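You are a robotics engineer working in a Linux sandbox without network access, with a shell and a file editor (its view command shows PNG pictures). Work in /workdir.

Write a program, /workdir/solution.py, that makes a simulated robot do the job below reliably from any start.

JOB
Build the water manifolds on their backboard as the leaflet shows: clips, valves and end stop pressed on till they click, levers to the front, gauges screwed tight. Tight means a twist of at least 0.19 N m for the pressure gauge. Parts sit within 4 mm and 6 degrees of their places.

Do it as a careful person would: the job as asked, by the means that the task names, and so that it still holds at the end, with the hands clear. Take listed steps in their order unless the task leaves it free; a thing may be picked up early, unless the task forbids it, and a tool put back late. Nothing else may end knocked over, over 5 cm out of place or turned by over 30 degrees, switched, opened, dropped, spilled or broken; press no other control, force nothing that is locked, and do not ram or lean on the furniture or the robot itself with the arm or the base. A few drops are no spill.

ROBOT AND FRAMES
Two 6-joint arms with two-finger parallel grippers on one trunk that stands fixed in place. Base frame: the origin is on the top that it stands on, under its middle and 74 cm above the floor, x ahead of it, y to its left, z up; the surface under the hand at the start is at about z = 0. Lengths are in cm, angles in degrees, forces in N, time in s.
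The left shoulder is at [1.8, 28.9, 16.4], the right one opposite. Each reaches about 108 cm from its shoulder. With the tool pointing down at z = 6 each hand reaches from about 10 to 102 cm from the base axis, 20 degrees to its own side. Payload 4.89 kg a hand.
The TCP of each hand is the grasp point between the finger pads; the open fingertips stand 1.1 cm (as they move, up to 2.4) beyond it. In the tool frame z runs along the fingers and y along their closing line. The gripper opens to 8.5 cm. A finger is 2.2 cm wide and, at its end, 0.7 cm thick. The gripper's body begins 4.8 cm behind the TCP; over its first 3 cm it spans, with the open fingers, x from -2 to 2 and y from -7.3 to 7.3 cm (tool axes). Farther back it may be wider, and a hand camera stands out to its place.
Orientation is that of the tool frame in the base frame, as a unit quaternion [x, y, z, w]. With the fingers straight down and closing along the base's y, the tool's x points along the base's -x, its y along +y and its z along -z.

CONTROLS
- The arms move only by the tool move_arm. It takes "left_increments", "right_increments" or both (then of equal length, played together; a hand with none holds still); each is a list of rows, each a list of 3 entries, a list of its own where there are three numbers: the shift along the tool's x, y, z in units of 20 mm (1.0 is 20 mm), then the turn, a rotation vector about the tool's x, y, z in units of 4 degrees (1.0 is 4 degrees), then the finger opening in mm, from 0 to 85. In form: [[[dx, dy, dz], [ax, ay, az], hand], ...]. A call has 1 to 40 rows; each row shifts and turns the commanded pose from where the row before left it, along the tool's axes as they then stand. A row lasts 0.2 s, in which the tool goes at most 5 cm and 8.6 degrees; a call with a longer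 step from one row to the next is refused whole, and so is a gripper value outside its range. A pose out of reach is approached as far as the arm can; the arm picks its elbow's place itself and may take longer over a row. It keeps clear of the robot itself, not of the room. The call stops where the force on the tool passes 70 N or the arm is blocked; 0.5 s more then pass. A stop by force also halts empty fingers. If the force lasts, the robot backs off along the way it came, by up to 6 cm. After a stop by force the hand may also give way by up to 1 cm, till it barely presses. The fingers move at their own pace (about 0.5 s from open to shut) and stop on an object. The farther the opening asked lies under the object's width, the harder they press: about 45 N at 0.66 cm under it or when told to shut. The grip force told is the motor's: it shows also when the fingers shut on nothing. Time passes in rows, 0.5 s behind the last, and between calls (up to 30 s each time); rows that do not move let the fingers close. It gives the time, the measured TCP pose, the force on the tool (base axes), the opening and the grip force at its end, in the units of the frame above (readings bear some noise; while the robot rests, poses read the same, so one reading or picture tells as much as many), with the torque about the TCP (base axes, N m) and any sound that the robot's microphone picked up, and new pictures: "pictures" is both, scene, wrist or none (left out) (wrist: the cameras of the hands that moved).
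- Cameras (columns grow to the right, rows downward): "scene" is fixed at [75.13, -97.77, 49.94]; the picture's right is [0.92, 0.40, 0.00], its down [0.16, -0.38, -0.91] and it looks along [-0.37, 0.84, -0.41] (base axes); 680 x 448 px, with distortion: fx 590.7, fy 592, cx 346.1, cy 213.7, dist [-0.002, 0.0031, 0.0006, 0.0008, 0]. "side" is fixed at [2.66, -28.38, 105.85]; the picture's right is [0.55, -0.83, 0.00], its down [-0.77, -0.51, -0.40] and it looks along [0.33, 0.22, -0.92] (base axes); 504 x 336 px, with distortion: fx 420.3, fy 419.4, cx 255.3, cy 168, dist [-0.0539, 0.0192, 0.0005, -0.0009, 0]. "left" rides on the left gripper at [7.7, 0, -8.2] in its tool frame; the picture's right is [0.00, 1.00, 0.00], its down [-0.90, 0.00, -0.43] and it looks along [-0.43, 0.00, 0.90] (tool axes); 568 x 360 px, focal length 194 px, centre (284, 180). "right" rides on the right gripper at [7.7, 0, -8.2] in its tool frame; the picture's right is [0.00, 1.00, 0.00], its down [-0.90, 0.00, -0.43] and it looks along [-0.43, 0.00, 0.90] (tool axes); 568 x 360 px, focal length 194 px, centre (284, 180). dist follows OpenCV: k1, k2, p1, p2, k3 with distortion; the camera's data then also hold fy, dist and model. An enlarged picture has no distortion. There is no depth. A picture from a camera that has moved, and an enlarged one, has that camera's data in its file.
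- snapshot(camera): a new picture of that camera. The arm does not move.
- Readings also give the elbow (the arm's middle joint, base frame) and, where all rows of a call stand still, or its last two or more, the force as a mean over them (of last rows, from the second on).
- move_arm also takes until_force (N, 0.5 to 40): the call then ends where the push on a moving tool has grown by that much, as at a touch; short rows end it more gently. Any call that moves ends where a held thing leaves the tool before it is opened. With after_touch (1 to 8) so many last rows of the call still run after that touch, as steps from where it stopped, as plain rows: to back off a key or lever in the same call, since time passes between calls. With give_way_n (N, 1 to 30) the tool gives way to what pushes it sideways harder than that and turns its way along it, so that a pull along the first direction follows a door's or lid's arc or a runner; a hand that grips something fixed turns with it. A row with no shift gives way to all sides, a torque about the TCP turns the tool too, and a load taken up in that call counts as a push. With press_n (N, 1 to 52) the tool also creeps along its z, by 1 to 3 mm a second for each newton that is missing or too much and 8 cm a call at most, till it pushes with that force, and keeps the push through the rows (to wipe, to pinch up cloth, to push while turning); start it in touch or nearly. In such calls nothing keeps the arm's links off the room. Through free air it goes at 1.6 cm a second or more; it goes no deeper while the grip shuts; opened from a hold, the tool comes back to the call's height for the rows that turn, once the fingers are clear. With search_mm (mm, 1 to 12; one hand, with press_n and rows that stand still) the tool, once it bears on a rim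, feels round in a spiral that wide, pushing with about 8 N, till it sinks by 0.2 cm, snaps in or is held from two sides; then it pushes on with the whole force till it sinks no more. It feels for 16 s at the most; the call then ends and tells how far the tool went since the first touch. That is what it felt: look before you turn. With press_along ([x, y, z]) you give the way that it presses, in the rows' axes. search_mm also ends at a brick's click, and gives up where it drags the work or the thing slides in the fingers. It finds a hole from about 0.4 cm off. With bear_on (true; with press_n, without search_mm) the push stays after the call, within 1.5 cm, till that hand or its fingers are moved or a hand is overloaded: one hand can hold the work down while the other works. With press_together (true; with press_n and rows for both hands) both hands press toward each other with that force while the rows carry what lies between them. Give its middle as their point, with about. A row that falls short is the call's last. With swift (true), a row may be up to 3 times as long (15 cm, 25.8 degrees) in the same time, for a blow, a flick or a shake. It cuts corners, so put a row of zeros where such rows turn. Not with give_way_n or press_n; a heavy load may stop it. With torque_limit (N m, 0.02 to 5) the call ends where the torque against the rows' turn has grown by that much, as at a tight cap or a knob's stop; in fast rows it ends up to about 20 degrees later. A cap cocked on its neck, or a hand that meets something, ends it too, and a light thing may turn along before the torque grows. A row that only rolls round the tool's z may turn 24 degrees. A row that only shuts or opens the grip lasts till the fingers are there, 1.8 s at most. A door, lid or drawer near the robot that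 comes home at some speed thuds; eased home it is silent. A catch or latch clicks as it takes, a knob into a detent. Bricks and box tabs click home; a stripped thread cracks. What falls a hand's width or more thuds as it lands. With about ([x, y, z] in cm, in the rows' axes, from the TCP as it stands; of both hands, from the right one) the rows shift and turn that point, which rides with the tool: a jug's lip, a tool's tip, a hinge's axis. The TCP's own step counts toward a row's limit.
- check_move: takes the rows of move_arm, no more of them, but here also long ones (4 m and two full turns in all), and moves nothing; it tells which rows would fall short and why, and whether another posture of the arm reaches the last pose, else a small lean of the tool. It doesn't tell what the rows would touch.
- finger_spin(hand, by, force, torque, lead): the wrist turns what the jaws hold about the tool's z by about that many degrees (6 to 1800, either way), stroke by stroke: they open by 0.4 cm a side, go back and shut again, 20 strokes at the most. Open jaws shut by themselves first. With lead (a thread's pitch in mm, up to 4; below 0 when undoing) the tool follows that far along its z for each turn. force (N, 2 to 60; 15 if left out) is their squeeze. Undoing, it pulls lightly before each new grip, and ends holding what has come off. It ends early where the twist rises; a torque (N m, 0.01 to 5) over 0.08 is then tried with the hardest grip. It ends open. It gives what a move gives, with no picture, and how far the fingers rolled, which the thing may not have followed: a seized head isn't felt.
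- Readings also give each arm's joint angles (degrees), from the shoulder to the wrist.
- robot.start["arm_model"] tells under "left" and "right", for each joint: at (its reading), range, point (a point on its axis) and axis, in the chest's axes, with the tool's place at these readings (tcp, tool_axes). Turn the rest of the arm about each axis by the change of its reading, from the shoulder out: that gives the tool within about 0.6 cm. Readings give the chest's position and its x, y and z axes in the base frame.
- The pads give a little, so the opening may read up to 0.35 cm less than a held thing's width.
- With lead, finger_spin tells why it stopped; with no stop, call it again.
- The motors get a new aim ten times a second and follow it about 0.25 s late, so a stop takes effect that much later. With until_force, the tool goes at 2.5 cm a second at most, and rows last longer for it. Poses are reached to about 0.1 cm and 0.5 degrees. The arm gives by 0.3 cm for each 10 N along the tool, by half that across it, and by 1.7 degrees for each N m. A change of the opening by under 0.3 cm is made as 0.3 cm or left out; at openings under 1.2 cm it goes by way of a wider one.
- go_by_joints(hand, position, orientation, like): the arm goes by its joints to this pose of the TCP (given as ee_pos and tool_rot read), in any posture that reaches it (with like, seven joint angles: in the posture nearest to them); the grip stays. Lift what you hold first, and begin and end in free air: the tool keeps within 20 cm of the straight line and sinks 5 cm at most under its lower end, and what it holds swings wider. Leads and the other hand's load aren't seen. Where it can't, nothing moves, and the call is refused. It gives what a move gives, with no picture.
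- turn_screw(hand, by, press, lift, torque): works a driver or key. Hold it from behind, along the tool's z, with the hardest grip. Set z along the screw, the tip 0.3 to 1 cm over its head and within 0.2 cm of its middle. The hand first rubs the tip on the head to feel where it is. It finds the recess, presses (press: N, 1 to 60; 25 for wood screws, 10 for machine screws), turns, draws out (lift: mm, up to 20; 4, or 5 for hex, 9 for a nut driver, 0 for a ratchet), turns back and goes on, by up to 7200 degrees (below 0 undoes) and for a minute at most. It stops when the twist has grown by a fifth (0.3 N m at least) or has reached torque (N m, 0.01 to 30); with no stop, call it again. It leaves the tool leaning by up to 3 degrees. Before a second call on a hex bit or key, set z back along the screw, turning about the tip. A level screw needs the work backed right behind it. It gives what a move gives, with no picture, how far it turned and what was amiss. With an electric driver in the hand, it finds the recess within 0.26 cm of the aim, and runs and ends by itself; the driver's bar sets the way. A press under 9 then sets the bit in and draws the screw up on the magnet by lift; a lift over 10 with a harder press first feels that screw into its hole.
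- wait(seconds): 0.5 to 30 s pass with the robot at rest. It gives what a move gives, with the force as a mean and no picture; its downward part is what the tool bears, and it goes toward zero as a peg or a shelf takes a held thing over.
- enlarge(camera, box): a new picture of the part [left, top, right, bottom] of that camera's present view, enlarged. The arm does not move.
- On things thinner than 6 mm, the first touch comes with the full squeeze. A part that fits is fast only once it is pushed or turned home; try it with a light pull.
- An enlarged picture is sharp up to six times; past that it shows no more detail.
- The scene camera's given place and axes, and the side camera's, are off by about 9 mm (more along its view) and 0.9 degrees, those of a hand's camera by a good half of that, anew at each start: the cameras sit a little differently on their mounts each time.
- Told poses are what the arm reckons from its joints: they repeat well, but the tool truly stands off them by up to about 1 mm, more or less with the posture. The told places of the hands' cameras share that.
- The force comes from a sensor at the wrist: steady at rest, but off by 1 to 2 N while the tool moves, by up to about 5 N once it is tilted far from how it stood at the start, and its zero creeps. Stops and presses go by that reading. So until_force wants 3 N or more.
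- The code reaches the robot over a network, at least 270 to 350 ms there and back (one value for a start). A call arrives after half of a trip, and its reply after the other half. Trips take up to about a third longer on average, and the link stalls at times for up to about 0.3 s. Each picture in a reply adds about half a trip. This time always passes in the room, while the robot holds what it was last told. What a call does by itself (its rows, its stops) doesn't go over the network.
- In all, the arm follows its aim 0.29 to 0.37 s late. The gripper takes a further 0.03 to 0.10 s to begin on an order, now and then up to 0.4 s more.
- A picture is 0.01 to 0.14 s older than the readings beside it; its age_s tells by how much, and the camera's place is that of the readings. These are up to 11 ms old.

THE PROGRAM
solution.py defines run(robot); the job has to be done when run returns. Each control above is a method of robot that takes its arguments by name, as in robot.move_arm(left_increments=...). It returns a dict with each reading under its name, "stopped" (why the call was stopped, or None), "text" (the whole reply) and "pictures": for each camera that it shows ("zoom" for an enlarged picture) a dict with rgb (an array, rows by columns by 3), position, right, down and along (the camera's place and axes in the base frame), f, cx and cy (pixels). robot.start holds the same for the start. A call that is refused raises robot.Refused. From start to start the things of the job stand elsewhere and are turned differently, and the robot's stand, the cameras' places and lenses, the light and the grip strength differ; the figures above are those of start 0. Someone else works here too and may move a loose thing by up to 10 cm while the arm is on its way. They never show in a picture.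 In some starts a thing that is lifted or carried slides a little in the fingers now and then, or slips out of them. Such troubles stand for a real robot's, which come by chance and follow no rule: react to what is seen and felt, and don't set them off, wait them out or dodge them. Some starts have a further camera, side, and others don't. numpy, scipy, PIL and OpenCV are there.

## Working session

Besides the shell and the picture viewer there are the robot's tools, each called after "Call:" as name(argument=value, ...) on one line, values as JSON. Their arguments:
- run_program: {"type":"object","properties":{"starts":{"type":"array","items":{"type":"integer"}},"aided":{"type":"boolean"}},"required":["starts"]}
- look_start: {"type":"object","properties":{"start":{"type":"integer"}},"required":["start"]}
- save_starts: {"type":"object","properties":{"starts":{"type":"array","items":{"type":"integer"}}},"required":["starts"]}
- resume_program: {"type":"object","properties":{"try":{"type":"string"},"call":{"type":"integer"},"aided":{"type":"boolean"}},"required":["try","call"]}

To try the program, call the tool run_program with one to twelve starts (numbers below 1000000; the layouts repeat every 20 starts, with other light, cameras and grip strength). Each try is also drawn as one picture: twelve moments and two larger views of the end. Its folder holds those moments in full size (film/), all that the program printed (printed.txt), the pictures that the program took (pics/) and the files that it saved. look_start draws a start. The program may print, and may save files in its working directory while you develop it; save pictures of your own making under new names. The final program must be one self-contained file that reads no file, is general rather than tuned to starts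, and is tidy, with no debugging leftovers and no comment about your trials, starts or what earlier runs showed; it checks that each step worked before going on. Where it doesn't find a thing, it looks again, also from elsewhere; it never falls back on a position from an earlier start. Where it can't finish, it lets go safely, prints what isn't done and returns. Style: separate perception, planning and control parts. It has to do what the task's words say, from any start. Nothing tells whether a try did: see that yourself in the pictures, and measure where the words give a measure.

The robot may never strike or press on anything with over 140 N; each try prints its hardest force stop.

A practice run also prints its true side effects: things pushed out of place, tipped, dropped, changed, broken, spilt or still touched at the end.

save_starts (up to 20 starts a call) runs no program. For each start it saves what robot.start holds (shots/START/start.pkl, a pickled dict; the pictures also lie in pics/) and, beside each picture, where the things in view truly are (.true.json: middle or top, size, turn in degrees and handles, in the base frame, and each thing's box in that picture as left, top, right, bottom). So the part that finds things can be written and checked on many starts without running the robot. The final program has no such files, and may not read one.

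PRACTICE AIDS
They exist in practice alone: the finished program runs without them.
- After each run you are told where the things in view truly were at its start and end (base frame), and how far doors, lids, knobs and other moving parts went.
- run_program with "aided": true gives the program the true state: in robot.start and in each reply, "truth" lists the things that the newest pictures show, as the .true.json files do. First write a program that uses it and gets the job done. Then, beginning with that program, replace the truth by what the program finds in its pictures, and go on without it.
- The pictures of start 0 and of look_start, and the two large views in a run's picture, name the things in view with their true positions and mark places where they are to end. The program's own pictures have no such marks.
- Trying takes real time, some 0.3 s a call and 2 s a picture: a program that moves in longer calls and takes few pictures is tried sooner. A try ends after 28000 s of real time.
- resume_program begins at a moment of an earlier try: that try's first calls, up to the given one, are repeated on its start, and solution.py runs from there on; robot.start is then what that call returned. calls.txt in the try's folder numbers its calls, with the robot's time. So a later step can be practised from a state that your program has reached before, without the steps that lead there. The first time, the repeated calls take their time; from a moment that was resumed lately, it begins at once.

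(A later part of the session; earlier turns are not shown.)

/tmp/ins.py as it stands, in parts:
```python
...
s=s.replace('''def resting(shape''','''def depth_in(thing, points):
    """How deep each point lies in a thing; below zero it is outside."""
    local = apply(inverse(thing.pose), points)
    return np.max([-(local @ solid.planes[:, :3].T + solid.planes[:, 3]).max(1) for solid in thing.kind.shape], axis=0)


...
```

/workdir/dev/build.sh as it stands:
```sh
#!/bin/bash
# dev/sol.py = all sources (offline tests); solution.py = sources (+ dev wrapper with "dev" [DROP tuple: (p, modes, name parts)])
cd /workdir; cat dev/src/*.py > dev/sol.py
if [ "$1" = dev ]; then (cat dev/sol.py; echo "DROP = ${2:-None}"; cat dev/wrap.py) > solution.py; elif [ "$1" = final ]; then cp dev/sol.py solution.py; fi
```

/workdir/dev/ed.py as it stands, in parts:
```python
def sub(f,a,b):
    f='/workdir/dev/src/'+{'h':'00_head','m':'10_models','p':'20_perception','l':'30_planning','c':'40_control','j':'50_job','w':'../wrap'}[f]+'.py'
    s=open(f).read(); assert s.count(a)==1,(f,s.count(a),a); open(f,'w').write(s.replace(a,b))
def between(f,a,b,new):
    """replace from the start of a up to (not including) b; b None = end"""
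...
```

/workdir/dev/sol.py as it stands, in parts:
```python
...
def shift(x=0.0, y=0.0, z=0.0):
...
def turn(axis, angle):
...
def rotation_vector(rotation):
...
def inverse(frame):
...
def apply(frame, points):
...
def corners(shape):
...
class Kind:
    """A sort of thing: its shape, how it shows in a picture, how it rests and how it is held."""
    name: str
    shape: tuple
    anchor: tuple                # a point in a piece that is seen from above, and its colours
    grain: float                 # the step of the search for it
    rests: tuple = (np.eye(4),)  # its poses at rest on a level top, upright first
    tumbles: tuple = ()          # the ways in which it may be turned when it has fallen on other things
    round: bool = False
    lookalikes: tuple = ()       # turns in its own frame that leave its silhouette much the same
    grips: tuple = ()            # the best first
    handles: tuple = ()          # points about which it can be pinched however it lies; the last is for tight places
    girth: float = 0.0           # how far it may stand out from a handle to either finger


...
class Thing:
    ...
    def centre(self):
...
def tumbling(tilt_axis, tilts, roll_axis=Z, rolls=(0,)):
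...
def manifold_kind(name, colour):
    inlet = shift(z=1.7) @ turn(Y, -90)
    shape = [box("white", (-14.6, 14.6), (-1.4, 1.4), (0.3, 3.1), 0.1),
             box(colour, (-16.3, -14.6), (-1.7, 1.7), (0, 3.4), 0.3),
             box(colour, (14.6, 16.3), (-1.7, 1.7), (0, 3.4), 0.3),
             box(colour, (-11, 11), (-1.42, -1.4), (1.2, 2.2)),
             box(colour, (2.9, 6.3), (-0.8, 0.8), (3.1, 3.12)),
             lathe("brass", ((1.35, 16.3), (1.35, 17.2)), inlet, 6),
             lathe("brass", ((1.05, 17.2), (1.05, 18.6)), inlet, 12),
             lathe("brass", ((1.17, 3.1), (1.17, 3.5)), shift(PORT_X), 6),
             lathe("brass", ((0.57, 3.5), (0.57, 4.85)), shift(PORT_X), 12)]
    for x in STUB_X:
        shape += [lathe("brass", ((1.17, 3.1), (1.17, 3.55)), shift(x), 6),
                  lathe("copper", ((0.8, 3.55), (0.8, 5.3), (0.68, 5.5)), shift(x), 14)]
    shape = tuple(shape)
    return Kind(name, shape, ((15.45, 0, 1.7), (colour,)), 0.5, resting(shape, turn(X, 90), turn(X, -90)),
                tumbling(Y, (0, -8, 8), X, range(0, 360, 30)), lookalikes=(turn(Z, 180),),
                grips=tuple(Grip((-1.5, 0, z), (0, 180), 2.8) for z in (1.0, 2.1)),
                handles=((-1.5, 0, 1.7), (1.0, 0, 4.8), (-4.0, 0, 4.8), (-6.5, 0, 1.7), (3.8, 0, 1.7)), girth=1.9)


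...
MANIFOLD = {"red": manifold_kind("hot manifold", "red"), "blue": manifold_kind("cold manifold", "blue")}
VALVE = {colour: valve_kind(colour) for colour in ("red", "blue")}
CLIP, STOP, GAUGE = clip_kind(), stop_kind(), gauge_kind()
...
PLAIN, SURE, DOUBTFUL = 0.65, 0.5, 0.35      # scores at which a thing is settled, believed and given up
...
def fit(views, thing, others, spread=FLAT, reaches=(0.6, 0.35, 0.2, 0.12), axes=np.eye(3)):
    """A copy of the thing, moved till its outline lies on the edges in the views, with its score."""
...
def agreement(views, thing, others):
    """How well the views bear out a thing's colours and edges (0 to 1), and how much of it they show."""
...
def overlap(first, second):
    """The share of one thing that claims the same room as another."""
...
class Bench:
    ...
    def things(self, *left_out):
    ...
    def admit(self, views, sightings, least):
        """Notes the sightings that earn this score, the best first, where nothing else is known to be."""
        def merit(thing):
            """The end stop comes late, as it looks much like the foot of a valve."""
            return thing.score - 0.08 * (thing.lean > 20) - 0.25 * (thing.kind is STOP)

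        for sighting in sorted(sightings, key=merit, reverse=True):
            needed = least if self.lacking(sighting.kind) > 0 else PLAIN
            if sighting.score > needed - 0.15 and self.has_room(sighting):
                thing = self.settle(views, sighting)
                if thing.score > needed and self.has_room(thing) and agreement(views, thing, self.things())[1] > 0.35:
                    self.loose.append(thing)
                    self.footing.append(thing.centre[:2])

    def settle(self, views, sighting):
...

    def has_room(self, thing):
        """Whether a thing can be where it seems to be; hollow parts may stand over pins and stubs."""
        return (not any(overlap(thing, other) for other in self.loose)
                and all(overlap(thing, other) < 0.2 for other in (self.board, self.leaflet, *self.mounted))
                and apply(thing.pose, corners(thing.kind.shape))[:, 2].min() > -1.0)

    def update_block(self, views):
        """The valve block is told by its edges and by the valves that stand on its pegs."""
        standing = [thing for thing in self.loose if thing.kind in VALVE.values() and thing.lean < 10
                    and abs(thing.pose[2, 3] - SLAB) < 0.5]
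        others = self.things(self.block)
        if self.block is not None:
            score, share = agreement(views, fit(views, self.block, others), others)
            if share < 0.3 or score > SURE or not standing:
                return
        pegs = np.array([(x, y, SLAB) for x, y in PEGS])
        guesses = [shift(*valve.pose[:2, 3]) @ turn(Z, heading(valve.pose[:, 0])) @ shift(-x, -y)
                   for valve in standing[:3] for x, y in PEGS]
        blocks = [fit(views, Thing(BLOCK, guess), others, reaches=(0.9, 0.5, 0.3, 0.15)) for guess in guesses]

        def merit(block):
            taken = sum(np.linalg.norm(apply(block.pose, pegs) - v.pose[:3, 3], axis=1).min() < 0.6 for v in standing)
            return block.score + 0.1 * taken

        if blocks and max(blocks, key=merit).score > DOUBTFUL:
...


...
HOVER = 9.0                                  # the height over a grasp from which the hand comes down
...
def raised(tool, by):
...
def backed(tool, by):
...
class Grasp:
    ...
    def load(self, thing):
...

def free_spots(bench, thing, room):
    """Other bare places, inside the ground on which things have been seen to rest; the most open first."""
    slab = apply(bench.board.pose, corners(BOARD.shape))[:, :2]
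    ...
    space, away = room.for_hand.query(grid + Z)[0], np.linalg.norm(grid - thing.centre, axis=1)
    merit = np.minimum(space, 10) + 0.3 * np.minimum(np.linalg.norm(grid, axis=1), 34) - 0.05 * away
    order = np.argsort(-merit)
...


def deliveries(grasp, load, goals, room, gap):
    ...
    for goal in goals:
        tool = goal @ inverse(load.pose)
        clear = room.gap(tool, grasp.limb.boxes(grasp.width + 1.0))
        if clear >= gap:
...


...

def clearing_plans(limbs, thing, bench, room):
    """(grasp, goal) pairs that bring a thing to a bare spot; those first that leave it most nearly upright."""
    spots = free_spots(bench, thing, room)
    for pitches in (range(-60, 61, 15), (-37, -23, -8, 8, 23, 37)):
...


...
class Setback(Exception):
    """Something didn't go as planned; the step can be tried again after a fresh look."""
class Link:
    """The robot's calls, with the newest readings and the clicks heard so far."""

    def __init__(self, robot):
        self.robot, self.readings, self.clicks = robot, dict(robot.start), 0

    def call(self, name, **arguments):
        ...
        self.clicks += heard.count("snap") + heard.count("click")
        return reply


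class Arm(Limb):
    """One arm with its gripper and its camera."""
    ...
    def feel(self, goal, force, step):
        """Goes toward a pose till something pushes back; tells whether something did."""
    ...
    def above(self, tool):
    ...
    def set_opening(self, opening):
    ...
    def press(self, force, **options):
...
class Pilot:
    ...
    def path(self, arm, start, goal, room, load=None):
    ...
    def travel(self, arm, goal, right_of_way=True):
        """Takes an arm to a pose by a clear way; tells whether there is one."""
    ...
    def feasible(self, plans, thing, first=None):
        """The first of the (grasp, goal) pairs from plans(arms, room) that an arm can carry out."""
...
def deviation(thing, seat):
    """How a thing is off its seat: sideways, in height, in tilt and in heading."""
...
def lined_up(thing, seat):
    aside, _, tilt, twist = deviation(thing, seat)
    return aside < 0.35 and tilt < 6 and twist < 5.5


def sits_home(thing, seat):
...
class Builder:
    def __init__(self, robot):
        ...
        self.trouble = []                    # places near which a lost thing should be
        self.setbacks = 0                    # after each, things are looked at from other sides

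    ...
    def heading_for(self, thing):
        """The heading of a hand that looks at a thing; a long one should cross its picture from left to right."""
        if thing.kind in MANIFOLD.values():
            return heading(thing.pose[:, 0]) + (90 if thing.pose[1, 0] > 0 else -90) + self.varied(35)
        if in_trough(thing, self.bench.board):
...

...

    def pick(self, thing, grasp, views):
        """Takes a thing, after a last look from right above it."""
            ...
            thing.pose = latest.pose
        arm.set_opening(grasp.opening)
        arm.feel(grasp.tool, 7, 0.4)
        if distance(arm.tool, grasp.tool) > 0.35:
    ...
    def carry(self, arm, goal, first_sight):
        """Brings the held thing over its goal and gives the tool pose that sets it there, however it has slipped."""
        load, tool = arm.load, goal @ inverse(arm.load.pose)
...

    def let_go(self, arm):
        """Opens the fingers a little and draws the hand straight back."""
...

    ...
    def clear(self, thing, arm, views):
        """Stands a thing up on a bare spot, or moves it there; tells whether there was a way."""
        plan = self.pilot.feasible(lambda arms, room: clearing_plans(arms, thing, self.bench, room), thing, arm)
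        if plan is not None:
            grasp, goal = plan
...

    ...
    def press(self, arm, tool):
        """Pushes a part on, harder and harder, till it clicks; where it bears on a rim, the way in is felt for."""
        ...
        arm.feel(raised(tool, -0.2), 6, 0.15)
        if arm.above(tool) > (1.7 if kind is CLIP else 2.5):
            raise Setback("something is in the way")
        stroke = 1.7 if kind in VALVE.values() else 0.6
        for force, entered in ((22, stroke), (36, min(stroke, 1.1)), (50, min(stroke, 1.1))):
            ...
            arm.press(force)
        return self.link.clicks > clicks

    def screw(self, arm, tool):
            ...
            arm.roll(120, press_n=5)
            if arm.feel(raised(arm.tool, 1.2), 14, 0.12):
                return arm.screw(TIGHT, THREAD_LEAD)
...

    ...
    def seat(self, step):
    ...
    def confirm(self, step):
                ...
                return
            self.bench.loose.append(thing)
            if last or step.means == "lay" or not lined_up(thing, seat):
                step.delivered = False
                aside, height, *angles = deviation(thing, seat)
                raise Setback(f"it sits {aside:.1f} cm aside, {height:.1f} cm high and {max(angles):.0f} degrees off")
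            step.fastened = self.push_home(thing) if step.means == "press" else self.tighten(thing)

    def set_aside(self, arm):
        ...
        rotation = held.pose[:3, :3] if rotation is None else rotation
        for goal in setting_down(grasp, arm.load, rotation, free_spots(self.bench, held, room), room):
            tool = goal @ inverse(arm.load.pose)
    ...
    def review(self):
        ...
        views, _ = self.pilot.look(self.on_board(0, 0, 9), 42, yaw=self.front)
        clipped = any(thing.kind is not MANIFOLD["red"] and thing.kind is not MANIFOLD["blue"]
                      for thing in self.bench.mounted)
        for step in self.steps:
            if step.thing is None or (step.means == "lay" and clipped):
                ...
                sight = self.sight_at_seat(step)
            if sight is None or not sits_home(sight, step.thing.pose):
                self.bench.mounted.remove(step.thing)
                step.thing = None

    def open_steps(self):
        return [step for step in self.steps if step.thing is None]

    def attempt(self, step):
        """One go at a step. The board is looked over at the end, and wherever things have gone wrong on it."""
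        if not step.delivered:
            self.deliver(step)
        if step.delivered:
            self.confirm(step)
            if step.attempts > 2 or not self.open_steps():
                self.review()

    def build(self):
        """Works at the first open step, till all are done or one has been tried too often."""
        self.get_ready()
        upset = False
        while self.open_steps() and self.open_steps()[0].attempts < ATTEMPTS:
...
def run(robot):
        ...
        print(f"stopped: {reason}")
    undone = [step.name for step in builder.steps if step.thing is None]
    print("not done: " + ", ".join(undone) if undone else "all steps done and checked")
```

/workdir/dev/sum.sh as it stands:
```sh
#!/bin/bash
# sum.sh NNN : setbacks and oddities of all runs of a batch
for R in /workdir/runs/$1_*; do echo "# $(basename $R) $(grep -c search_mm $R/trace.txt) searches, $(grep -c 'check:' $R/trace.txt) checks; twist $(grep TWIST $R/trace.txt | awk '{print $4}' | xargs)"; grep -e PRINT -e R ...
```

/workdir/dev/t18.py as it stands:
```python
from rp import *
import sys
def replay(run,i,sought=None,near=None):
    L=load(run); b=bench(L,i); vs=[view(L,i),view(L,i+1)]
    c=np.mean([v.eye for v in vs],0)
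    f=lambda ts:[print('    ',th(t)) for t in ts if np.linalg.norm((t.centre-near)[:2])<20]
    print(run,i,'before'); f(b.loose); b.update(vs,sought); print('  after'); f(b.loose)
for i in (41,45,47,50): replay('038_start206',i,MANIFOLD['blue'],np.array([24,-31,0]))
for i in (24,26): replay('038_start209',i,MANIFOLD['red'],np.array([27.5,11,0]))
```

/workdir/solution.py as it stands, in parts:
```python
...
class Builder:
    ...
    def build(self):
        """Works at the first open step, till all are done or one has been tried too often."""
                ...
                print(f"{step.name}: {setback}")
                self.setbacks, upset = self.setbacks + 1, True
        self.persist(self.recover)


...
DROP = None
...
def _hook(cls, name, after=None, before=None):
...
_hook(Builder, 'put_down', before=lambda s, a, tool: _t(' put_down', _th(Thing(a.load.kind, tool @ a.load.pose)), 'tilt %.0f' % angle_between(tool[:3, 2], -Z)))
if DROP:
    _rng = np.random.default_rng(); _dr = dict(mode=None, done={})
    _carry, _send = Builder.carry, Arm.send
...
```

```bash
cd /workdir && cp -r dev/src bak/src_039 && cd dev && cat > /tmp/e.py <<'EOF'
import sys; sys.path.insert(0,'/workdir/dev')
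from ed import *
# 1. manifolds oust small phantoms
sub('p','''                    self.loose.append(thing)
                    self.footing.append(thing.centre[:2])
''','''                    self.loose = [other for other in self.loose if not overlap(thing, other)] + [thing]
                    self.footing.append(thing.centre[:2])
''')
between('p','    def has_room(self, thing):','    def update_block','''    def has_room(self, thing):
        """Whether a thing can be where it seems to be.

        Hollow parts may stand over pins and stubs; a manifold ousts the small parts that its pieces were taken for.
        """
        rivals = [other for other in self.loose if other.kind.tube or not thing.kind.tube]
        return (not any(overlap(thing, other) for other in rivals)
                and all(overlap(thing, other) < 0.2 for other in (self.board, self.leaflet, *self.mounted))
                and apply(thing.pose, corners(thing.kind.shape))[:, 2].min() > -1.0)

''')
sub('m','''    round: bool = False
''','''    round: bool = False
    tube: bool = False           # whether it is a manifold
''')
sub('m','''tumbling(Y, (0, -8, 8), X, range(0, 360, 30)), lookalikes=(turn(Z, 180),),''','''tumbling(Y, (0, -8, 8), X, range(0, 360, 30)), tube=True, lookalikes=(turn(Z, 180),),''')
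sub('j','''        if thing.kind in MANIFOLD.values():
            return heading''','''        if thing.kind.tube:
            return heading''')
sub('j','''        clipped = any(thing.kind is not MANIFOLD["red"] and thing.kind is not MANIFOLD["blue"]
                      for thing in self.bench.mounted)
''','''        clipped = not all(thing.kind.tube for thing in self.bench.mounted)
''')
# 2. false alarms of the last look
between('j','    def pick(self, thing, grasp, views):','        arm.set_opening(grasp.opening)\n        arm.feel(grasp.tool, 7, 0.4)','''    def last_look(self, thing, grasp, views):
        """Corrects a grasp by a view from right above it. A thing found again where it seemed gone is believed."""
        view, others = grasp.limb.view(thing.centre, 10 + 2 * thing.radius), self.bench.things(thing)
        if agreement([view], thing, others)[1] < 0.3:
            return
        latest = fit([*views, view], thing, others, reaches=(0.3, 0.15, 0.12))
        if agreement([view], latest, others)[0] > DOUBTFUL:
            motion = shift(*(latest.centre - thing.centre)) if thing.kind.round else latest.pose @ inverse(thing.pose)
            grasp.tool, thing.pose = motion @ grasp.tool, latest.pose
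        elif all(np.linalg.norm(thing.centre - place) > 1 for place in self.vacated):
            self.vacated.append(thing.centre)
            raise Setback(f"the {thing.kind.name} has moved")

    def pick(self, thing, grasp, views):
        """Takes a thing; gives it as the hand's camera then sees it, in the tool frame."""
        arm, bench = grasp.limb, self.bench
        if not self.pilot.travel(arm, backed(grasp.tool, HOVER)):
            raise Setback(f"there is no way to the {thing.kind.name}")
        self.last_look(thing, grasp, views)
''')
sub('j','''        self.setbacks = 0  ''','''        self.vacated = []                    # places from which a thing has seemed to be gone
        self.setbacks = 0  ''')
# 3. clearing
sub('j','''        plan = self.pilot.feasible(lambda arms, room: clearing_plans(arms, thing, self.bench, room), thing, arm)
        if plan is not None:''','''        def plans(arms, room):
            return clearing_plans(arms, thing, self.bench, room)

        plan = self.pilot.feasible(plans, thing) or self.pilot.feasible(plans, thing, arm)
        if plan is not None:''')
sub('l','''def free_spots(bench, thing, room):
    """Other bare places, inside the ground on which things have been seen to rest; the most open first."""''','''def free_spots(limb, thing, room):
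    """Other bare places, inside the ground on which things have been seen to rest; the most open first."""
    bench, bases = room.bench, limb.linkage.base * np.array([(0, 0, 0), (1, 1, 0), (1, -1, 0)])''')
sub('l','0.3 * np.minimum(np.linalg.norm(grid, axis=1), 34)','0.3 * np.minimum(cdist(grid, bases).min(1), 34)')
sub('l','''def clearing_plans(limbs, thing, bench, room):''','''def clearing_plans(limbs, thing, room):''')
sub('l','spots = free_spots(bench, thing, room)','spots = free_spots(limbs[0], thing, room)')
sub('j','clearing_plans(arms, thing, self.bench, room)','clearing_plans(arms, thing, room)')
sub('j','free_spots(self.bench, held, room)','free_spots(arm, held, room)')
# 4. tolerance
sub('j','''    aside, _, tilt, twist = deviation(thing, seat)
    return aside < 0.35 and tilt < 6 and twist < 5.5
''','''    """Whether a part is in line with its seat. Pins and stubs centre all parts but a manifold, which can slide."""
    aside, _, tilt, twist = deviation(thing, seat)
    return aside < (0.35 if thing.kind.tube else 0.6) and tilt < 6 and twist < 5.5
''')
# 5. press
sub('j','''(1.7 if kind is CLIP else 2.5)''','''(1.8 if kind is CLIP else 2.9)''')
between('j','        stroke = 1.7 if kind in VALVE','        return self.link.clicks > clicks','''        entered = 1.75 if kind in VALVE.values() else 0.6
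        for force in (22, 32, 41, 51):
            if arm.above(tool) > entered:
                arm.press(20, search_mm=4)
            if arm.above(tool) < (0.45 if self.link.clicks > clicks else -0.8):
                break
            arm.press(force)
            entered = min(entered, 1.1)
''')
# 6. pops
sub('c','''    """The robot's calls, with the newest readings and the clicks heard so far."""''','''    """The robot's calls, with the newest readings and the sounds heard."""''')
sub('c','''        self.robot, self.readings, self.clicks = robot, dict(robot.start), 0
''','''        self.robot, self.readings = robot, dict(robot.start)
        self.clicks = 0                      # how often a push fit has been heard to go home
        self.popped = False                  # whether one has been heard to come apart
''')
sub('c','''        return reply


class Arm''','''        self.popped |= "pop" in heard
        return reply


class Arm''')
sub('j','''            if sight is None or not sits_home(sight, step.thing.pose):
                self.bench.mounted.remove(step.thing)
                step.thing = None

    def open_steps(self):
        return [step for step in self.steps if step.thing is None]

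    def attempt(self, step):
        """One go at a step. The board is looked over at the end, and wherever things have gone wrong on it."""
''','''            if sight is None or not sits_home(sight, step.thing.pose):
                self.reopen(step)

    def reopen(self, step):
        if step.thing is not None:
            self.bench.mounted.remove(step.thing)
            step.thing = None

    def open_steps(self):
        """The steps still to do. Once a push fit has been heard to come apart, all of them are pressed again."""
        if self.link.popped:
            self.link.popped = False
            for step in self.steps:
                step.fastened &= step.means != "press"
        return [step for step in self.steps if step.thing is None or not step.fastened]

    def attempt(self, step):
        """One go at a step. The board is looked over at the end, and wherever things have gone wrong on it."""
        self.reopen(step)
''')
sub('j','''    undone = [step.name for step in builder.steps if step.thing is None]''','''    undone = [step.name for step in builder.open_steps()]''')
sub('j','''            self.bench.loose.append(thing)
            if last or step.means == "lay" or not lined_up(thing, seat):
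                step.delivered = False
                aside, height, *angles = deviation(thing, seat)
                raise Setback(f"it sits {aside:.1f} cm aside, {height:.1f} cm high and {max(angles):.0f} degrees off")
''','''            self.bench.loose.append(thing)
            aside, height, *angles = deviation(thing, seat)
            if last or step.means == "lay" or not lined_up(thing, seat):
                step.delivered = False
                raise Setback(f"it sits {aside:.1f} cm aside, {height:.1f} cm high and {max(angles):.0f} degrees off")
            thing.pose = raised(seat, height)
''')
# 7. swing -> set aside
between('j','''        tool = goal @ inverse(load.pose)
        if np.linalg.norm(rotation_vector(slip''','    def let_go','''        if np.linalg.norm(rotation_vector(slip[:3, :3])) > 1:
            raise Setback(f"the {load.kind.name} has swung in the fingers")
        return goal @ inverse(load.pose)

''')
sub('j','''however it has slipped."""''','''however far it has slid."""''')
sub('j','arm.feel(raised(arm.tool, 1.2), 14, 0.12)','arm.feel(raised(arm.tool, 1.2), 10, 0.12)')
EOF
python /tmp/e.py && ./build.sh dev && python t18.py && awk 'length>120' sol.py; grep -h -A1 "press_n': 5}" ../runs/038*/trace.txt | grep until | cut -c1-120 | head -20; grep -h -B1 "until_force': 14" ../runs/03[34]*/trace.txt | cut -c1-120 | grep -v '^--' | head -16
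```

```text
038_start206 41 before
     end stop      c=[ 10.48 -22.56   1.51] yaw=8.1 lean=180.0 s=0.76
     clip          c=[ 25.03 -32.39   1.94] yaw=54.9 lean=82.1 s=0.70
  after
     cold manifold c=[ 23.7  -31.21   2.75] yaw=-37.2 lean=0.0 s=0.79
038_start206 45 before
  after
     cold manifold c=[ 26.06 -32.84   3.06] yaw=143.1 lean=174.8 s=0.56
     end stop      c=[ 10.9  -21.34   1.5 ] yaw=1.8 lean=0.0 s=0.60
038_start206 47 before
     cold manifold c=[ 25.87 -32.23   4.25] yaw=144.6 lean=167.4 s=0.72
     clip          c=[ 27.13 -34.45   1.  ] yaw=-166.8 lean=90.0 s=0.96
     end stop      c=[ 10.9  -21.25   1.5 ] yaw=4.2 lean=0.0 s=0.59
  after
     cold manifold c=[ 23.7  -31.24   2.75] yaw=-37.2 lean=0.0 s=0.69
038_start206 50 before
     end stop      c=[ 10.9  -21.25   1.5 ] yaw=4.2 lean=0.0 s=0.59
     cold manifold c=[ 26.21 -31.79   1.77] yaw=142.8 lean=87.8 s=0.55
  after
     cold manifold c=[ 23.7  -31.23   2.75] yaw=-37.3 lean=0.0 s=0.71
038_start209 24 before
     clip          c=[27.14 17.24  3.4 ] yaw=178.8 lean=5.9 s=0.56
     clip          c=[26.73 15.37  1.11] yaw=-179.9 lean=0.0 s=0.77
     cold manifold c=[19.02 -1.72  2.75] yaw=-100.0 lean=0.0 s=0.87
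  after
     cold manifold c=[19.02 -1.72  2.75] yaw=-100.0 lean=0.0 s=0.87
     hot manifold  c=[28.57  8.96  1.7 ] yaw=90.2 lean=90.0 s=0.51
038_start209 26 before
     cold manifold c=[19.02 -1.72  2.75] yaw=-100.0 lean=0.0 s=0.87
     hot manifold  c=[28.43  8.92  4.58] yaw=93.3 lean=166.2 s=0.75
  after
     cold manifold c=[19.07 -1.69  2.75] yaw=-100.0 lean=0.0 s=0.85
     hot manifold  c=[27.53 11.21  2.72] yaw=-89.4 lean=2.1 s=0.83
[583 1106s]    move_a r {'until_force': 14} p [47.36, -13.82, 12.02] F [-2.1, 0.5, -2.4] Mz 0.02 w 4.39 stopped in row 8
[622 1286s]    move_a r {'until_force': 14} p [41.37, -19.87, 12.12] F [0.0, 1.2, -1.9] Mz 0.01 w 4.36 stopped in row 8 
[564 1010s]    move_a r {'until_force': 14} p [47.4, -13.87, 12.08] F [0.2, 1.1, -2.3] Mz 0.06 w 4.42 stopped in row 8 (
[603 1188s]    move_a r {'until_force': 14} p [41.38, -19.84, 12.05] F [0.5, 1.3, -1.7] Mz 0.03 w 4.42 stopped in row 7 
[549 972s]    move_a l {'until_force': 14} p [43.92, -3.48, 11.93] F [-0.9, 1.6, -3.2] Mz -0.01 w 4.35 stopped in row 8 
[592 1171s]    move_a r {'until_force': 14} p [35.2, -3.25, 12.73] F [-2.8, 4.3, -9.5] Mz 0.0 w 4.35   
[597 1188s]    move_a r {'until_force': 14} p [35.27, -3.39, 12.45] F [-0.1, 2.6, -7.0] Mz 0.05 w 4.35 stopped in row 11
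[514 888s]    move_a r {'until_force': 14} p [47.4, -13.85, 12.04] F [1.0, -0.1, -1.6] Mz 0.01 w 4.39 stopped in row 8 (
[555 1062s]    move_a r {'until_force': 14} p [41.52, -19.84, 12.03] F [-1.9, -0.8, -0.5] Mz 0.02 w 4.29 stopped in row 
[667 1164s]    move_a r {'until_force': 14} p [47.47, -13.77, 12.07] F [-0.8, -0.1, -3.9] Mz 0.03 w 4.35 stopped in row 
[889 1658s]    move_a r {'until_force': 14} p [41.53, -19.78, 12.07] F [-1.4, 0.1, -3.0] Mz 0.0 w 4.29 stopped in row 8 
[641 1261s]    move_a r {'until_force': 14} p [47.53, -13.88, 12.02] F [-2.1, 0.5, -2.2] Mz -0.04 w 4.28 stopped in row 
[681 1437s]    move_a r {'until_force': 14} p [41.44, -19.84, 12.3] F [-3.3, 0.3, -2.6] Mz 0.01 w 4.25 stopped in row 8 
[594 1102s]    move_a r {'until_force': 14} p [43.78, -3.21, 13.54] F [-0.4, -1.3, -0.2] Mz -0.03 w 4.41   
[599 1120s]    move_a r {'until_force': 14} p [43.8, -3.42, 12.12] F [-3.2, -3.3, -1.7] Mz -0.03 w 4.41 stopped in row 7
[640 1302s]    move_a r {'until_force': 14} p [35.32, -3.12, 11.98] F [-0.7, -2.0, -1.5] Mz 0.0 w 4.27 stopped in row 8 
[571 1090s]    move_a r {'until_force': 14} p [47.48, -13.91, 12.12] F [-0.1, -0.6, -1.3] Mz 0.0 w 4.35 stopped in row 7
[610 1260s]    move_a r {'until_force': 14} p [41.36, -19.82, 12.01] F [0.0, 0.1, -2.3] Mz 0.01 w 4.41 stopped in row 7 
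[530 940s]    move_a r {'until_force': 14} p [43.72, -3.29, 12.01] F [0.1, -0.1, -1.8] Mz 0.01 w 4.39 stopped in row 7 (
[611 1144s]    move_a l {'until_force': 14} p [35.27, -3.21, 11.99] F [-0.9, -0.1, -2.0] Mz 0.0 w 4.28 stopped in row 8 
[515 923s]    move_a r {'press_n': 5} p [47.36, -13.84, 11.85] F [-1.4, -0.2, 2.5] Mz 0.03 w 4.4   
[516 925s]    move_a r {'until_force': 14} p [47.35, -13.84, 11.85] F [-0.6, -0.4, -2.5] Mz -0.01 w 4.4 stopped in row 8
[557 1100s]    move_a r {'press_n': 5} p [41.34, -19.75, 12.02] F [-1.1, -0.8, 2.7] Mz 0.03 w 4.36   
[558 1103s]    move_a r {'until_force': 14} p [41.32, -19.76, 12.02] F [-0.9, -0.8, -2.2] Mz -0.05 w 4.36 stopped in row
[659 1260s]    move_a r {'press_n': 5} p [35.61, 2.07, 11.99] F [-1.1, -1.4, 2.5] Mz 0.04 w 4.41   
[660 1263s]    move_a r {'until_force': 14} p [35.64, 2.09, 11.99] F [-0.5, -0.7, -2.7] Mz 0.0 w 4.41 stopped in row 8 (
[765 1616s]    move_a l {'press_n': 5} p [29.61, 8.09, 12.11] F [-0.5, 1.0, 2.2] Mz 0.06 w 4.37   
[766 1618s]    move_a l {'until_force': 14} p [29.61, 8.07, 12.12] F [-0.4, -0.6, -3.2] Mz 0.04 w 4.37 stopped in row 8 
[623 1329s]    move_a r {'press_n': 5} p [47.46, -13.91, 11.98] F [-1.9, -1.2, 2.8] Mz 0.03 w 4.32   
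[624 1332s]    move_a r {'until_force': 14} p [47.47, -13.92, 11.99] F [-0.4, -1.1, -2.3] Mz 0.01 w 4.32 stopped in row 
[665 1512s]    move_a r {'press_n': 5} p [41.4, -19.92, 12.04] F [3.9, 1.2, 5.1] Mz 0.02 w 4.28   
[666 1514s]    move_a r {'until_force': 14} p [41.4, -19.93, 12.04] F [1.2, 0.2, 0.9] Mz -0.03 w 4.28 stopped in row 6 (
[606 1104s]    move_a r {'press_n': 5} p [43.8, -3.3, 11.97] F [-0.8, -2.5, 2.6] Mz 0.07 w 4.4   
[607 1106s]    move_a r {'until_force': 14} p [43.82, -3.25, 11.97] F [0.6, 0.1, -2.8] Mz 0.03 w 4.4 stopped in row 8 (r
[648 1281s]    move_a r {'press_n': 5} p [35.31, -3.34, 12.06] F [-1.3, -3.8, 5.5] Mz 0.06 w 4.4   
[649 1284s]    move_a r {'until_force': 14} p [35.3, -3.35, 12.06] F [0.0, 0.0, -2.3] Mz 0.02 w 4.4 stopped in row 8 (ri
```

```bash
cd /workdir && cat > /tmp/e.py <<'EOF'
import sys; sys.path.insert(0,'/workdir/dev')
from ed import *
between('j','    def open_steps(self):','    def attempt(','''    def heed_pops(self):
        """Once a push fit has been heard to come apart, all of them are to be pressed again."""
        for step in self.steps:
            step.fastened &= not (self.link.popped and step.means == "press")
        self.link.popped = False

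    def open_steps(self):
        return [step for step in self.steps if step.thing is None or not step.fastened]

''')
sub('j','''                self.setbacks, upset = self.setbacks + 1, True
''','''                self.setbacks, upset = self.setbacks + 1, True
            self.heed_pops()
''')
sub('w','''if DROP:
''','''if DROP == 'pop':
    _hook(Builder, 'screw', lambda r, s, a, t: s.steps[-2].thing is not None and setattr(s.link, 'popped', True))
elif DROP:
''')
EOF
python /tmp/e.py && dev/build.sh dev "'pop'" && python -c "import ast;ast.parse(open('solution.py').read())"
```

```text
(no output)
```

Call:
run_program(starts=[202,203,207], aided=true)

```text
start 202: the program ran to its end; ended at 2003 s after 1017 calls; force stops 0; side effects: none; picture: runs/040_start202/film.png
truly, at the start (base frame, cm): hot manifold middle [28.7, 19.8, 2.8], turned -133.0 degrees; cold manifold middle [20.6, 26.5, 2.8], turned -146.0 degrees; saddle clip middle [20.4, -8.8, 1.1], turned -126.0 degrees; saddle clip middle [26.4, -7.0, 1.1], turned -138.0 degrees; ball valve middle [55.7, 46.7, 6.0], turned -164.0 degrees; ball valve middle [51.6, 39.2, 6.0], turned -164.0 degrees; ball valve middle [59.1, 35.1, 6.0], turned -164.0 degrees; ball valve middle [47.5, 44.7, 2.9], turned 173.0 degrees; ball valve middle [53.3, 33.5, 6.0], turned -164.0 degrees; end stop middle [57.5, 40.5, 3.3], turned -164.0 degrees; pressure gauge middle [-0.8, -10.9, 2.1], turned -168.0 degrees; pressure gauge middle [6.2, -14.9, 2.1], turned -135.0 degrees; manifold leaflet middle [56.6, 2.2, 13.3], turned -134.0 degrees; valve block middle [54.6, 39.6, 1.4], turned -164.0 degrees
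truly, at the end (base frame, cm): hot manifold middle [42.4, 8.7, 5.7], turned -135.0 degrees; cold manifold middle [36.5, 14.9, 5.7], turned -135.0 degrees; saddle clip middle [29.0, 1.4, 7.1], turned 45.0 degrees; saddle clip middle [48.1, 20.5, 7.1], turned -135.0 degrees; ball valve middle [34.6, 13.7, 10.7], turned -135.0 degrees; ball valve middle [41.7, 20.7, 10.7], turned -135.0 degrees; ball valve middle [38.2, 17.2, 10.7], turned -135.0 degrees; ball valve middle [44.1, 11.0, 10.7], turned -135.0 degrees; ball valve middle [47.6, 14.6, 10.7], turned -135.0 degrees; end stop middle [40.9, 7.2, 8.0], turned 156.0 degrees; pressure gauge middle [29.7, 8.2, 8.6], turned 131.0 degrees; pressure gauge middle [35.7, 2.0, 8.6], turned -150.0 degrees; manifold leaflet middle [56.6, 2.2, 13.3], turned -134.0 degrees
all steps done and checked | setbacks 2
cpu 304s views 181

start 203: the program ran to its end; ended at 1595 s after 832 calls; force stops 0; side effects: none; picture: runs/040_start203/film.png
truly, at the start (base frame, cm): hot manifold middle [27.5, -0.9, 2.8], turned -83.0 degrees; cold manifold middle [16.1, 13.3, 2.8], turned -96.0 degrees; saddle clip middle [33.4, -22.7, 1.1], turned -88.0 degrees; saddle clip middle [37.0, -30.4, 1.1], turned -105.0 degrees; ball valve middle [29.2, 37.7, 6.0], turned -60.0 degrees; ball valve middle [35.0, 37.7, 2.9], turned 103.0 degrees; ball valve middle [39.6, 43.6, 6.0], turned -60.0 degrees; ball valve middle [32.1, 32.5, 6.0], turned -60.0 degrees; ball valve middle [42.6, 38.4, 6.0], turned -60.0 degrees; end stop middle [34.8, 40.9, 3.3], turned -60.0 degrees; pressure gauge middle [24.1, -31.3, 2.1], turned -75.0 degrees; pressure gauge middle [31.0, -38.7, 2.1], turned -58.0 degrees; manifold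 leaflet middle [60.1, -4.1, 13.3], turned -98.0 degrees; valve block middle [36.3, 38.3, 1.4], turned -60.0 degrees
truly, at the end (base frame, cm): hot manifold middle [43.7, 6.2, 5.7], turned -90.0 degrees; cold manifold middle [35.3, 6.1, 5.7], turned -90.0 degrees; saddle clip middle [39.5, 18.5, 7.1], turned -90.0 degrees; saddle clip middle [39.5, -8.5, 7.1], turned -90.0 degrees; ball valve middle [34.9, 13.9, 10.7], turned -90.0 degrees; ball valve middle [34.8, 3.9, 10.7], turned -90.0 degrees; ball valve middle [34.8, 8.9, 10.7], turned -90.0 degrees; ball valve middle [43.3, 14.0, 10.7], turned -90.0 degrees; ball valve middle [43.3, 9.0, 10.7], turned -90.0 degrees; end stop middle [43.7, 4.0, 8.0], turned 179.0 degrees; pressure gauge middle [43.7, -3.3, 8.6], turned -45.0 degrees; pressure gauge middle [35.3, -3.4, 8.6], turned 9.0 degrees; manifold leaflet middle [60.1, -4.1, 13.3], turned -98.0 degrees
all steps done and checked | setbacks 0
cpu 114s views 149

start 207: the program ran to its end; ended at 1695 s after 868 calls; force stops 0; side effects: none; picture: runs/040_start207/film.png
truly, at the start (base frame, cm): hot manifold middle [26.8, 4.6, 2.8], turned -86.0 degrees; cold manifold middle [14.3, 4.9, 2.8], turned -83.0 degrees; saddle clip middle [29.5, -16.9, 1.1], turned -84.0 degrees; saddle clip middle [36.2, -30.4, 1.1], turned -108.0 degrees; ball valve middle [25.5, 40.8, 6.0], turned -98.0 degrees; ball valve middle [30.6, 34.0, 6.0], turned -98.0 degrees; ball valve middle [37.4, 39.1, 6.0], turned -98.0 degrees; ball valve middle [24.7, 34.9, 6.0], turned -98.0 degrees; ball valve middle [36.5, 33.2, 6.0], turned -98.0 degrees; end stop middle [31.9, 39.9, 3.3], turned -98.0 degrees; pressure gauge middle [24.7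, -27.1, 2.1], turned -80.0 degrees; pressure gauge middle [55.1, -30.6, 2.1], turned -80.0 degrees; manifold leaflet middle [61.4, 0.5, 13.3], turned -94.0 degrees; valve block middle [31.5, 36.9, 1.4], turned -98.0 degrees
truly, at the end (base frame, cm): hot manifold middle [43.8, 6.1, 5.7], turned -90.0 degrees; cold manifold middle [35.3, 6.0, 5.7], turned -90.0 degrees; saddle clip middle [39.5, 18.5, 7.1], turned -90.0 degrees; saddle clip middle [39.5, -8.5, 7.1], turned -90.0 degrees; ball valve middle [34.8, 3.8, 10.7], turned -90.0 degrees; ball valve middle [34.9, 13.8, 10.7], turned -90.0 degrees; ball valve middle [34.9, 8.8, 10.7], turned -90.0 degrees; ball valve middle [43.4, 8.9, 10.7], turned -90.0 degrees; ball valve middle [43.4, 13.9, 10.7], turned -90.0 degrees; end stop middle [43.8, 3.9, 8.0], turned 177.0 degrees; pressure gauge middle [35.2, -3.5, 8.6], turned -23.0 degrees; pressure gauge middle [43.8, -3.4, 8.6], turned -43.0 degrees; manifold leaflet middle [61.4, 0.5, 13.3], turned -94.0 degrees; valve block middle [31.5, 36.9, 1.4], turned -98.0 degrees
all steps done and checked | setbacks 0
cpu 143s views 162
```

```bash
cd /workdir; W=200 dev/sum.sh 040; grep -c " pop" runs/040*/trace.txt; grep -h "slip v" runs/040*/trace.txt | cut -c1-150 | awk '{print $5,$6,$7,$8,$9,$10}' | xargs -n 24 | cut -c1-200; sed -n '/TWIST/,$p' runs/040_start203/trace.txt | grep -v -e park | tail -42 | cut -c1-170
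```

```text
# 040_start202 0 searches, 37 checks; twist 0.31 0.35
[306 592s] PRINT red valve on outlet 1: the red valve slipped out of the fingers
[518 1000s] PRINT blue valve on outlet 2: the blue valve slipped out of the fingers
# 040_start203 0 searches, 0 checks; twist 0.34 0.34
# 040_start207 1 searches, 1 checks; twist 0.23 0.35
runs/040_start202/trace.txt:0
runs/040_start203/trace.txt:0
runs/040_start207/trace.txt:0
d [ 0. -0. 0.02] rot d [-0. -0. 0.] rot [ d [-0. -0. -0.02] rot [-0. d [-0. -0. -0.] rot [-0.
d [-0. -0. -0.05] rot [ d [ 0. -0. 0.01] rot d [ 0. 0. -0.02] rot d [ 0. -0. 0.01] rot
d [-0. -0. 0.01] rot [ d [-0. -0. -0.35] rot [-0. d [-0. -0. -0.01] rot [ d [0. 0. 0.01] rot [
d [-0. -0. 0.] rot [ d [0. 0. 0.] rot [-0. d [-0. -0. 0.01] rot [ d [-0. -0. 0.] rot [-0.
d [0. 0. 0.] rot [ d [-0. 0. 0.] rot [ d [ 0. -0. -0.03] rot d [-0. -0. -0.] rot [
d [ 0. -0. 0.01] rot d [-0. -0. 0.01] rot [-0. d [-0. -0. 0.02] rot [ d [-0. 0. 0.] rot [-0.
d [-0. 0. 0.] rot [ d [-0. -0. 0.] rot [0. d [ 0. -0. 0.] rot d [-0. 0. 0.01] rot [-0.
d [-0. 0. 0.01] rot [-0. d [ 0. 0. -0.02] rot d [ 0. 0. -0.] rot d [-0. -0. 0.01] rot [
d [ 0. -0. -0.] rot d [0. 0. 0.01] rot [-0. d [-0. 0. 0.01] rot [ d [-0. 0. 0.02] rot [-0.
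d [-0. 0. -0.] rot [0. d [ 0. 0. -0.1] rot d [-0. 0. 0.01] rot [-0.
[624 1300s]  seat v116 [0.04 0.01 0.   0.1 ] 0.97 [('saddle', [39.5, 18.5, 7.1], -90.0, 0)] ideal [39.59 18.45  7.1 ]
[629 1311s]    move_a l {'until_force': 6} p [39.54, 18.48, 10.68] F [-0.2, -0.7, 1.5] M [0.06, -0.08, 0.01] w 0.0  stopped in row 25 (lef 
[630 1314s]    move_a l {'press_n': 30} p [39.53, 18.47, 10.66] F [-7.6, 1.8, 28.0] M [0.12, 0.03, 0.03] w 0.0   
[631 1316s]    move_a l {'press_n': 51} p [39.54, 18.47, 10.65] F [-13.2, 3.6, 49.9] M [0.18, 0.14, 0.01] w 0.0   
[643 1330s]  seat v118 [0.03 0.03 0.   0.1 ] 0.98 [('saddle', [39.5, 18.5, 7.1], -90.0, 0)] ideal [39.59 18.45  7.1 ]
[651 1339s]  seat v120 [0.02 0.05 0.   0.29] 0.92 [('saddle', [39.5, -8.5, 7.1], -90.0, 0)] ideal [39.56 -8.55  7.1 ]
[655 1350s]    move_a l {'until_force': 6} p [39.53, -8.54, 10.7] F [-0.1, -0.9, 1.3] M [0.08, -0.07, 0.03] w 0.0  stopped in row 26 (lef 
[656 1352s]    move_a l {'press_n': 30} p [39.55, -8.55, 10.68] F [-6.6, 6.3, 30.9] M [0.29, 0.12, 0.01] w 0.0   
[657 1355s]    move_a l {'press_n': 51} p [39.55, -8.55, 10.68] F [-10.1, 10.5, 49.4] M [0.35, 0.22, 0.02] w 0.0   
[668 1367s]  seat v122 [0.01 0.05 0.   0.27] 0.88 [('saddle', [39.5, -8.5, 7.1], -90.0, 0)] ideal [39.56 -8.55  7.1 ]
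[676 1375s]  seat v124 [ 0.07 -0.02  0.    0.57] 0.79 [('ball v', [43.3, 14.0, 10.7], -90.0, 0)] ideal [43.39 13.95 10.71]
[681 1387s]    move_a l {'until_force': 6} p [43.87, 13.87, 17.34] F [0.0, -0.7, 1.2] M [0.08, -0.04, 0.0] w 0.0  stopped in row 26 (lef 
[682 1390s]    move_a l {'press_n': 30} p [43.87, 13.88, 17.33] F [-4.2, 0.7, 30.1] M [0.1, 0.09, 0.01] w 0.0   
[683 1392s]    move_a l {'press_n': 51} p [43.95, 13.87, 17.34] F [-8.1, 2.5, 49.9] M [0.13, 0.25, 0.0] w 0.0   
[694 1404s]  seat v126 [0.03 0.02 0.   0.15] 0.8 [('ball v', [43.3, 14.0, 10.7], -90.0, 0)] ideal [43.39 13.95 10.71]
[702 1411s]  seat v128 [ 0.01 -0.02  0.    0.51] 0.79 [('ball v', [43.3, 9.0, 10.7], -90.0, 0)] ideal [43.38  8.95 10.71]
[707 1423s]    move_a l {'until_force': 6} p [43.85, 8.93, 17.36] F [-0.4, -0.4, 1.1] M [-0.01, -0.11, 0.0] w 0.0  stopped in row 27 (lef 
[708 1426s]    move_a l {'press_n': 30} p [43.88, 8.91, 17.34] F [-4.4, 2.0, 29.3] M [0.07, 0.13, 0.01] w 0.0   
[709 1428s]    move_a l {'press_n': 51} p [43.9, 8.9, 17.33] F [-9.3, 4.6, 52.9] M [0.19, 0.27, -0.01] w 0.0   
[720 1441s]  seat v130 [0.06 0.03 0.   0.48] 0.75 [('ball v', [43.3, 9.0, 10.7], -90.0, 0)] ideal [43.38  8.95 10.71]
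[728 1448s]  seat v132 [0.04 0.1  0.   0.  ] 0.77 [('end st', [43.7, 4.0, 8.0], 179.0, 0)] ideal [43.82  3.95  8.  ]
[733 1460s]    move_a l {'until_force': 6} p [43.89, 3.94, 11.95] F [-0.8, -0.4, 1.6] M [0.04, -0.14, 0.01] w 0.0  stopped in row 26 (lef 
[734 1462s]    move_a l {'press_n': 30} p [43.9, 3.93, 11.94] F [-7.6, 4.3, 30.3] M [0.13, 0.07, -0.04] w 0.0   
[735 1465s]    move_a l {'press_n': 51} p [43.9, 3.93, 11.93] F [-9.6, 5.9, 51.6] M [0.2, 0.2, -0.09] w 0.0   
[746 1477s]  seat v134 [ 0.02 -0.    0.    0.  ] 0.77 [('end st', [43.7, 4.0, 8.0], 179.0, 0)] ideal [43.82  3.95  8.  ]
[754 1485s]  seat v136 [0.07 0.06 0.   0.69] 0.76 [('ball v', [34.9, 13.9, 10.7], -90.0, 0)] ideal [34.89 13.94 10.71]
[759 1496s]    move_a l {'until_force': 6} p [35.33, 13.98, 17.38] F [-0.8, -0.3, 1.5] M [0.01, -0.13, 0.01] w 0.0  stopped in row 25 (lef 
[760 1499s]    move_a l {'press_n': 30} p [35.41, 13.91, 17.34] F [-4.5, 1.4, 28.8] M [0.06, 0.05, 0.02] w 0.0   
[761 1501s]    move_a l {'press_n': 51} p [35.42, 13.91, 17.33] F [-8.6, 3.5, 49.6] M [0.18, 0.21, 0.02] w 0.0   
[772 1514s]  seat v138 [ 0.14 -0.01  0.    0.18] 0.73 [('ball v', [34.9, 13.9, 10.7], -90.0, 1)] ideal [34.89 13.94 10.71]
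[780 1521s]  seat v140 [ 0.07 -0.    0.    0.58] 0.72 [('ball v', [34.8, 8.9, 10.7], -90.0, 0)] ideal [34.88  8.94 10.71]
[785 1533s]    move_a l {'until_force': 6} p [35.42, 8.94, 17.35] F [-0.1, -0.7, 1.3] M [0.04, -0.08, 0.01] w 0.0  stopped in row 27 (lef 
[786 1536s]    move_a l {'press_n': 30} p [35.41, 8.94, 17.34] F [-3.9, 2.5, 28.0] M [0.07, 0.07, 0.0] w 0.0   
[787 1538s]    move_a l {'press_n': 51} p [35.43, 8.93, 17.33] F [-7.8, 5.1, 50.6] M [0.16, 0.22, 0.02] w 0.0   
[798 1550s]  seat v142 [0.07 0.01 0.   0.52] 0.75 [('ball v', [34.8, 8.9, 10.7], -90.0, 0)] ideal [34.88  8.94 10.71]
[806 1558s]  seat v144 [ 0.09 -0.05  0.    0.31] 0.72 [('ball v', [34.8, 3.9, 10.7], -90.0, 0)] ideal [34.87  3.94 10.71]
[811 1569s]    move_a l {'until_force': 6} p [35.28, 3.91, 17.35] F [-0.4, -0.9, 1.4] M [0.05, -0.15, 0.01] w 0.0  stopped in row 26 (lef 
[812 1572s]    move_a l {'press_n': 30} p [35.34, 3.9, 17.35] F [-5.6, 4.0, 30.7] M [0.21, 0.14, 0.02] w 0.0   
[813 1574s]    move_a l {'press_n': 51} p [35.33, 3.88, 17.34] F [-8.2, 6.1, 52.3] M [0.28, 0.16, 0.02] w 0.0   
[824 1586s]  seat v146 [ 0.11 -0.03  0.    0.24] 0.71 [('ball v', [34.8, 3.9, 10.7], -90.0, 0)] ideal [34.87  3.94 10.71]
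[832 1594s] REVIEW v148 []
[832 1594s] PRINT all steps done and checked
```

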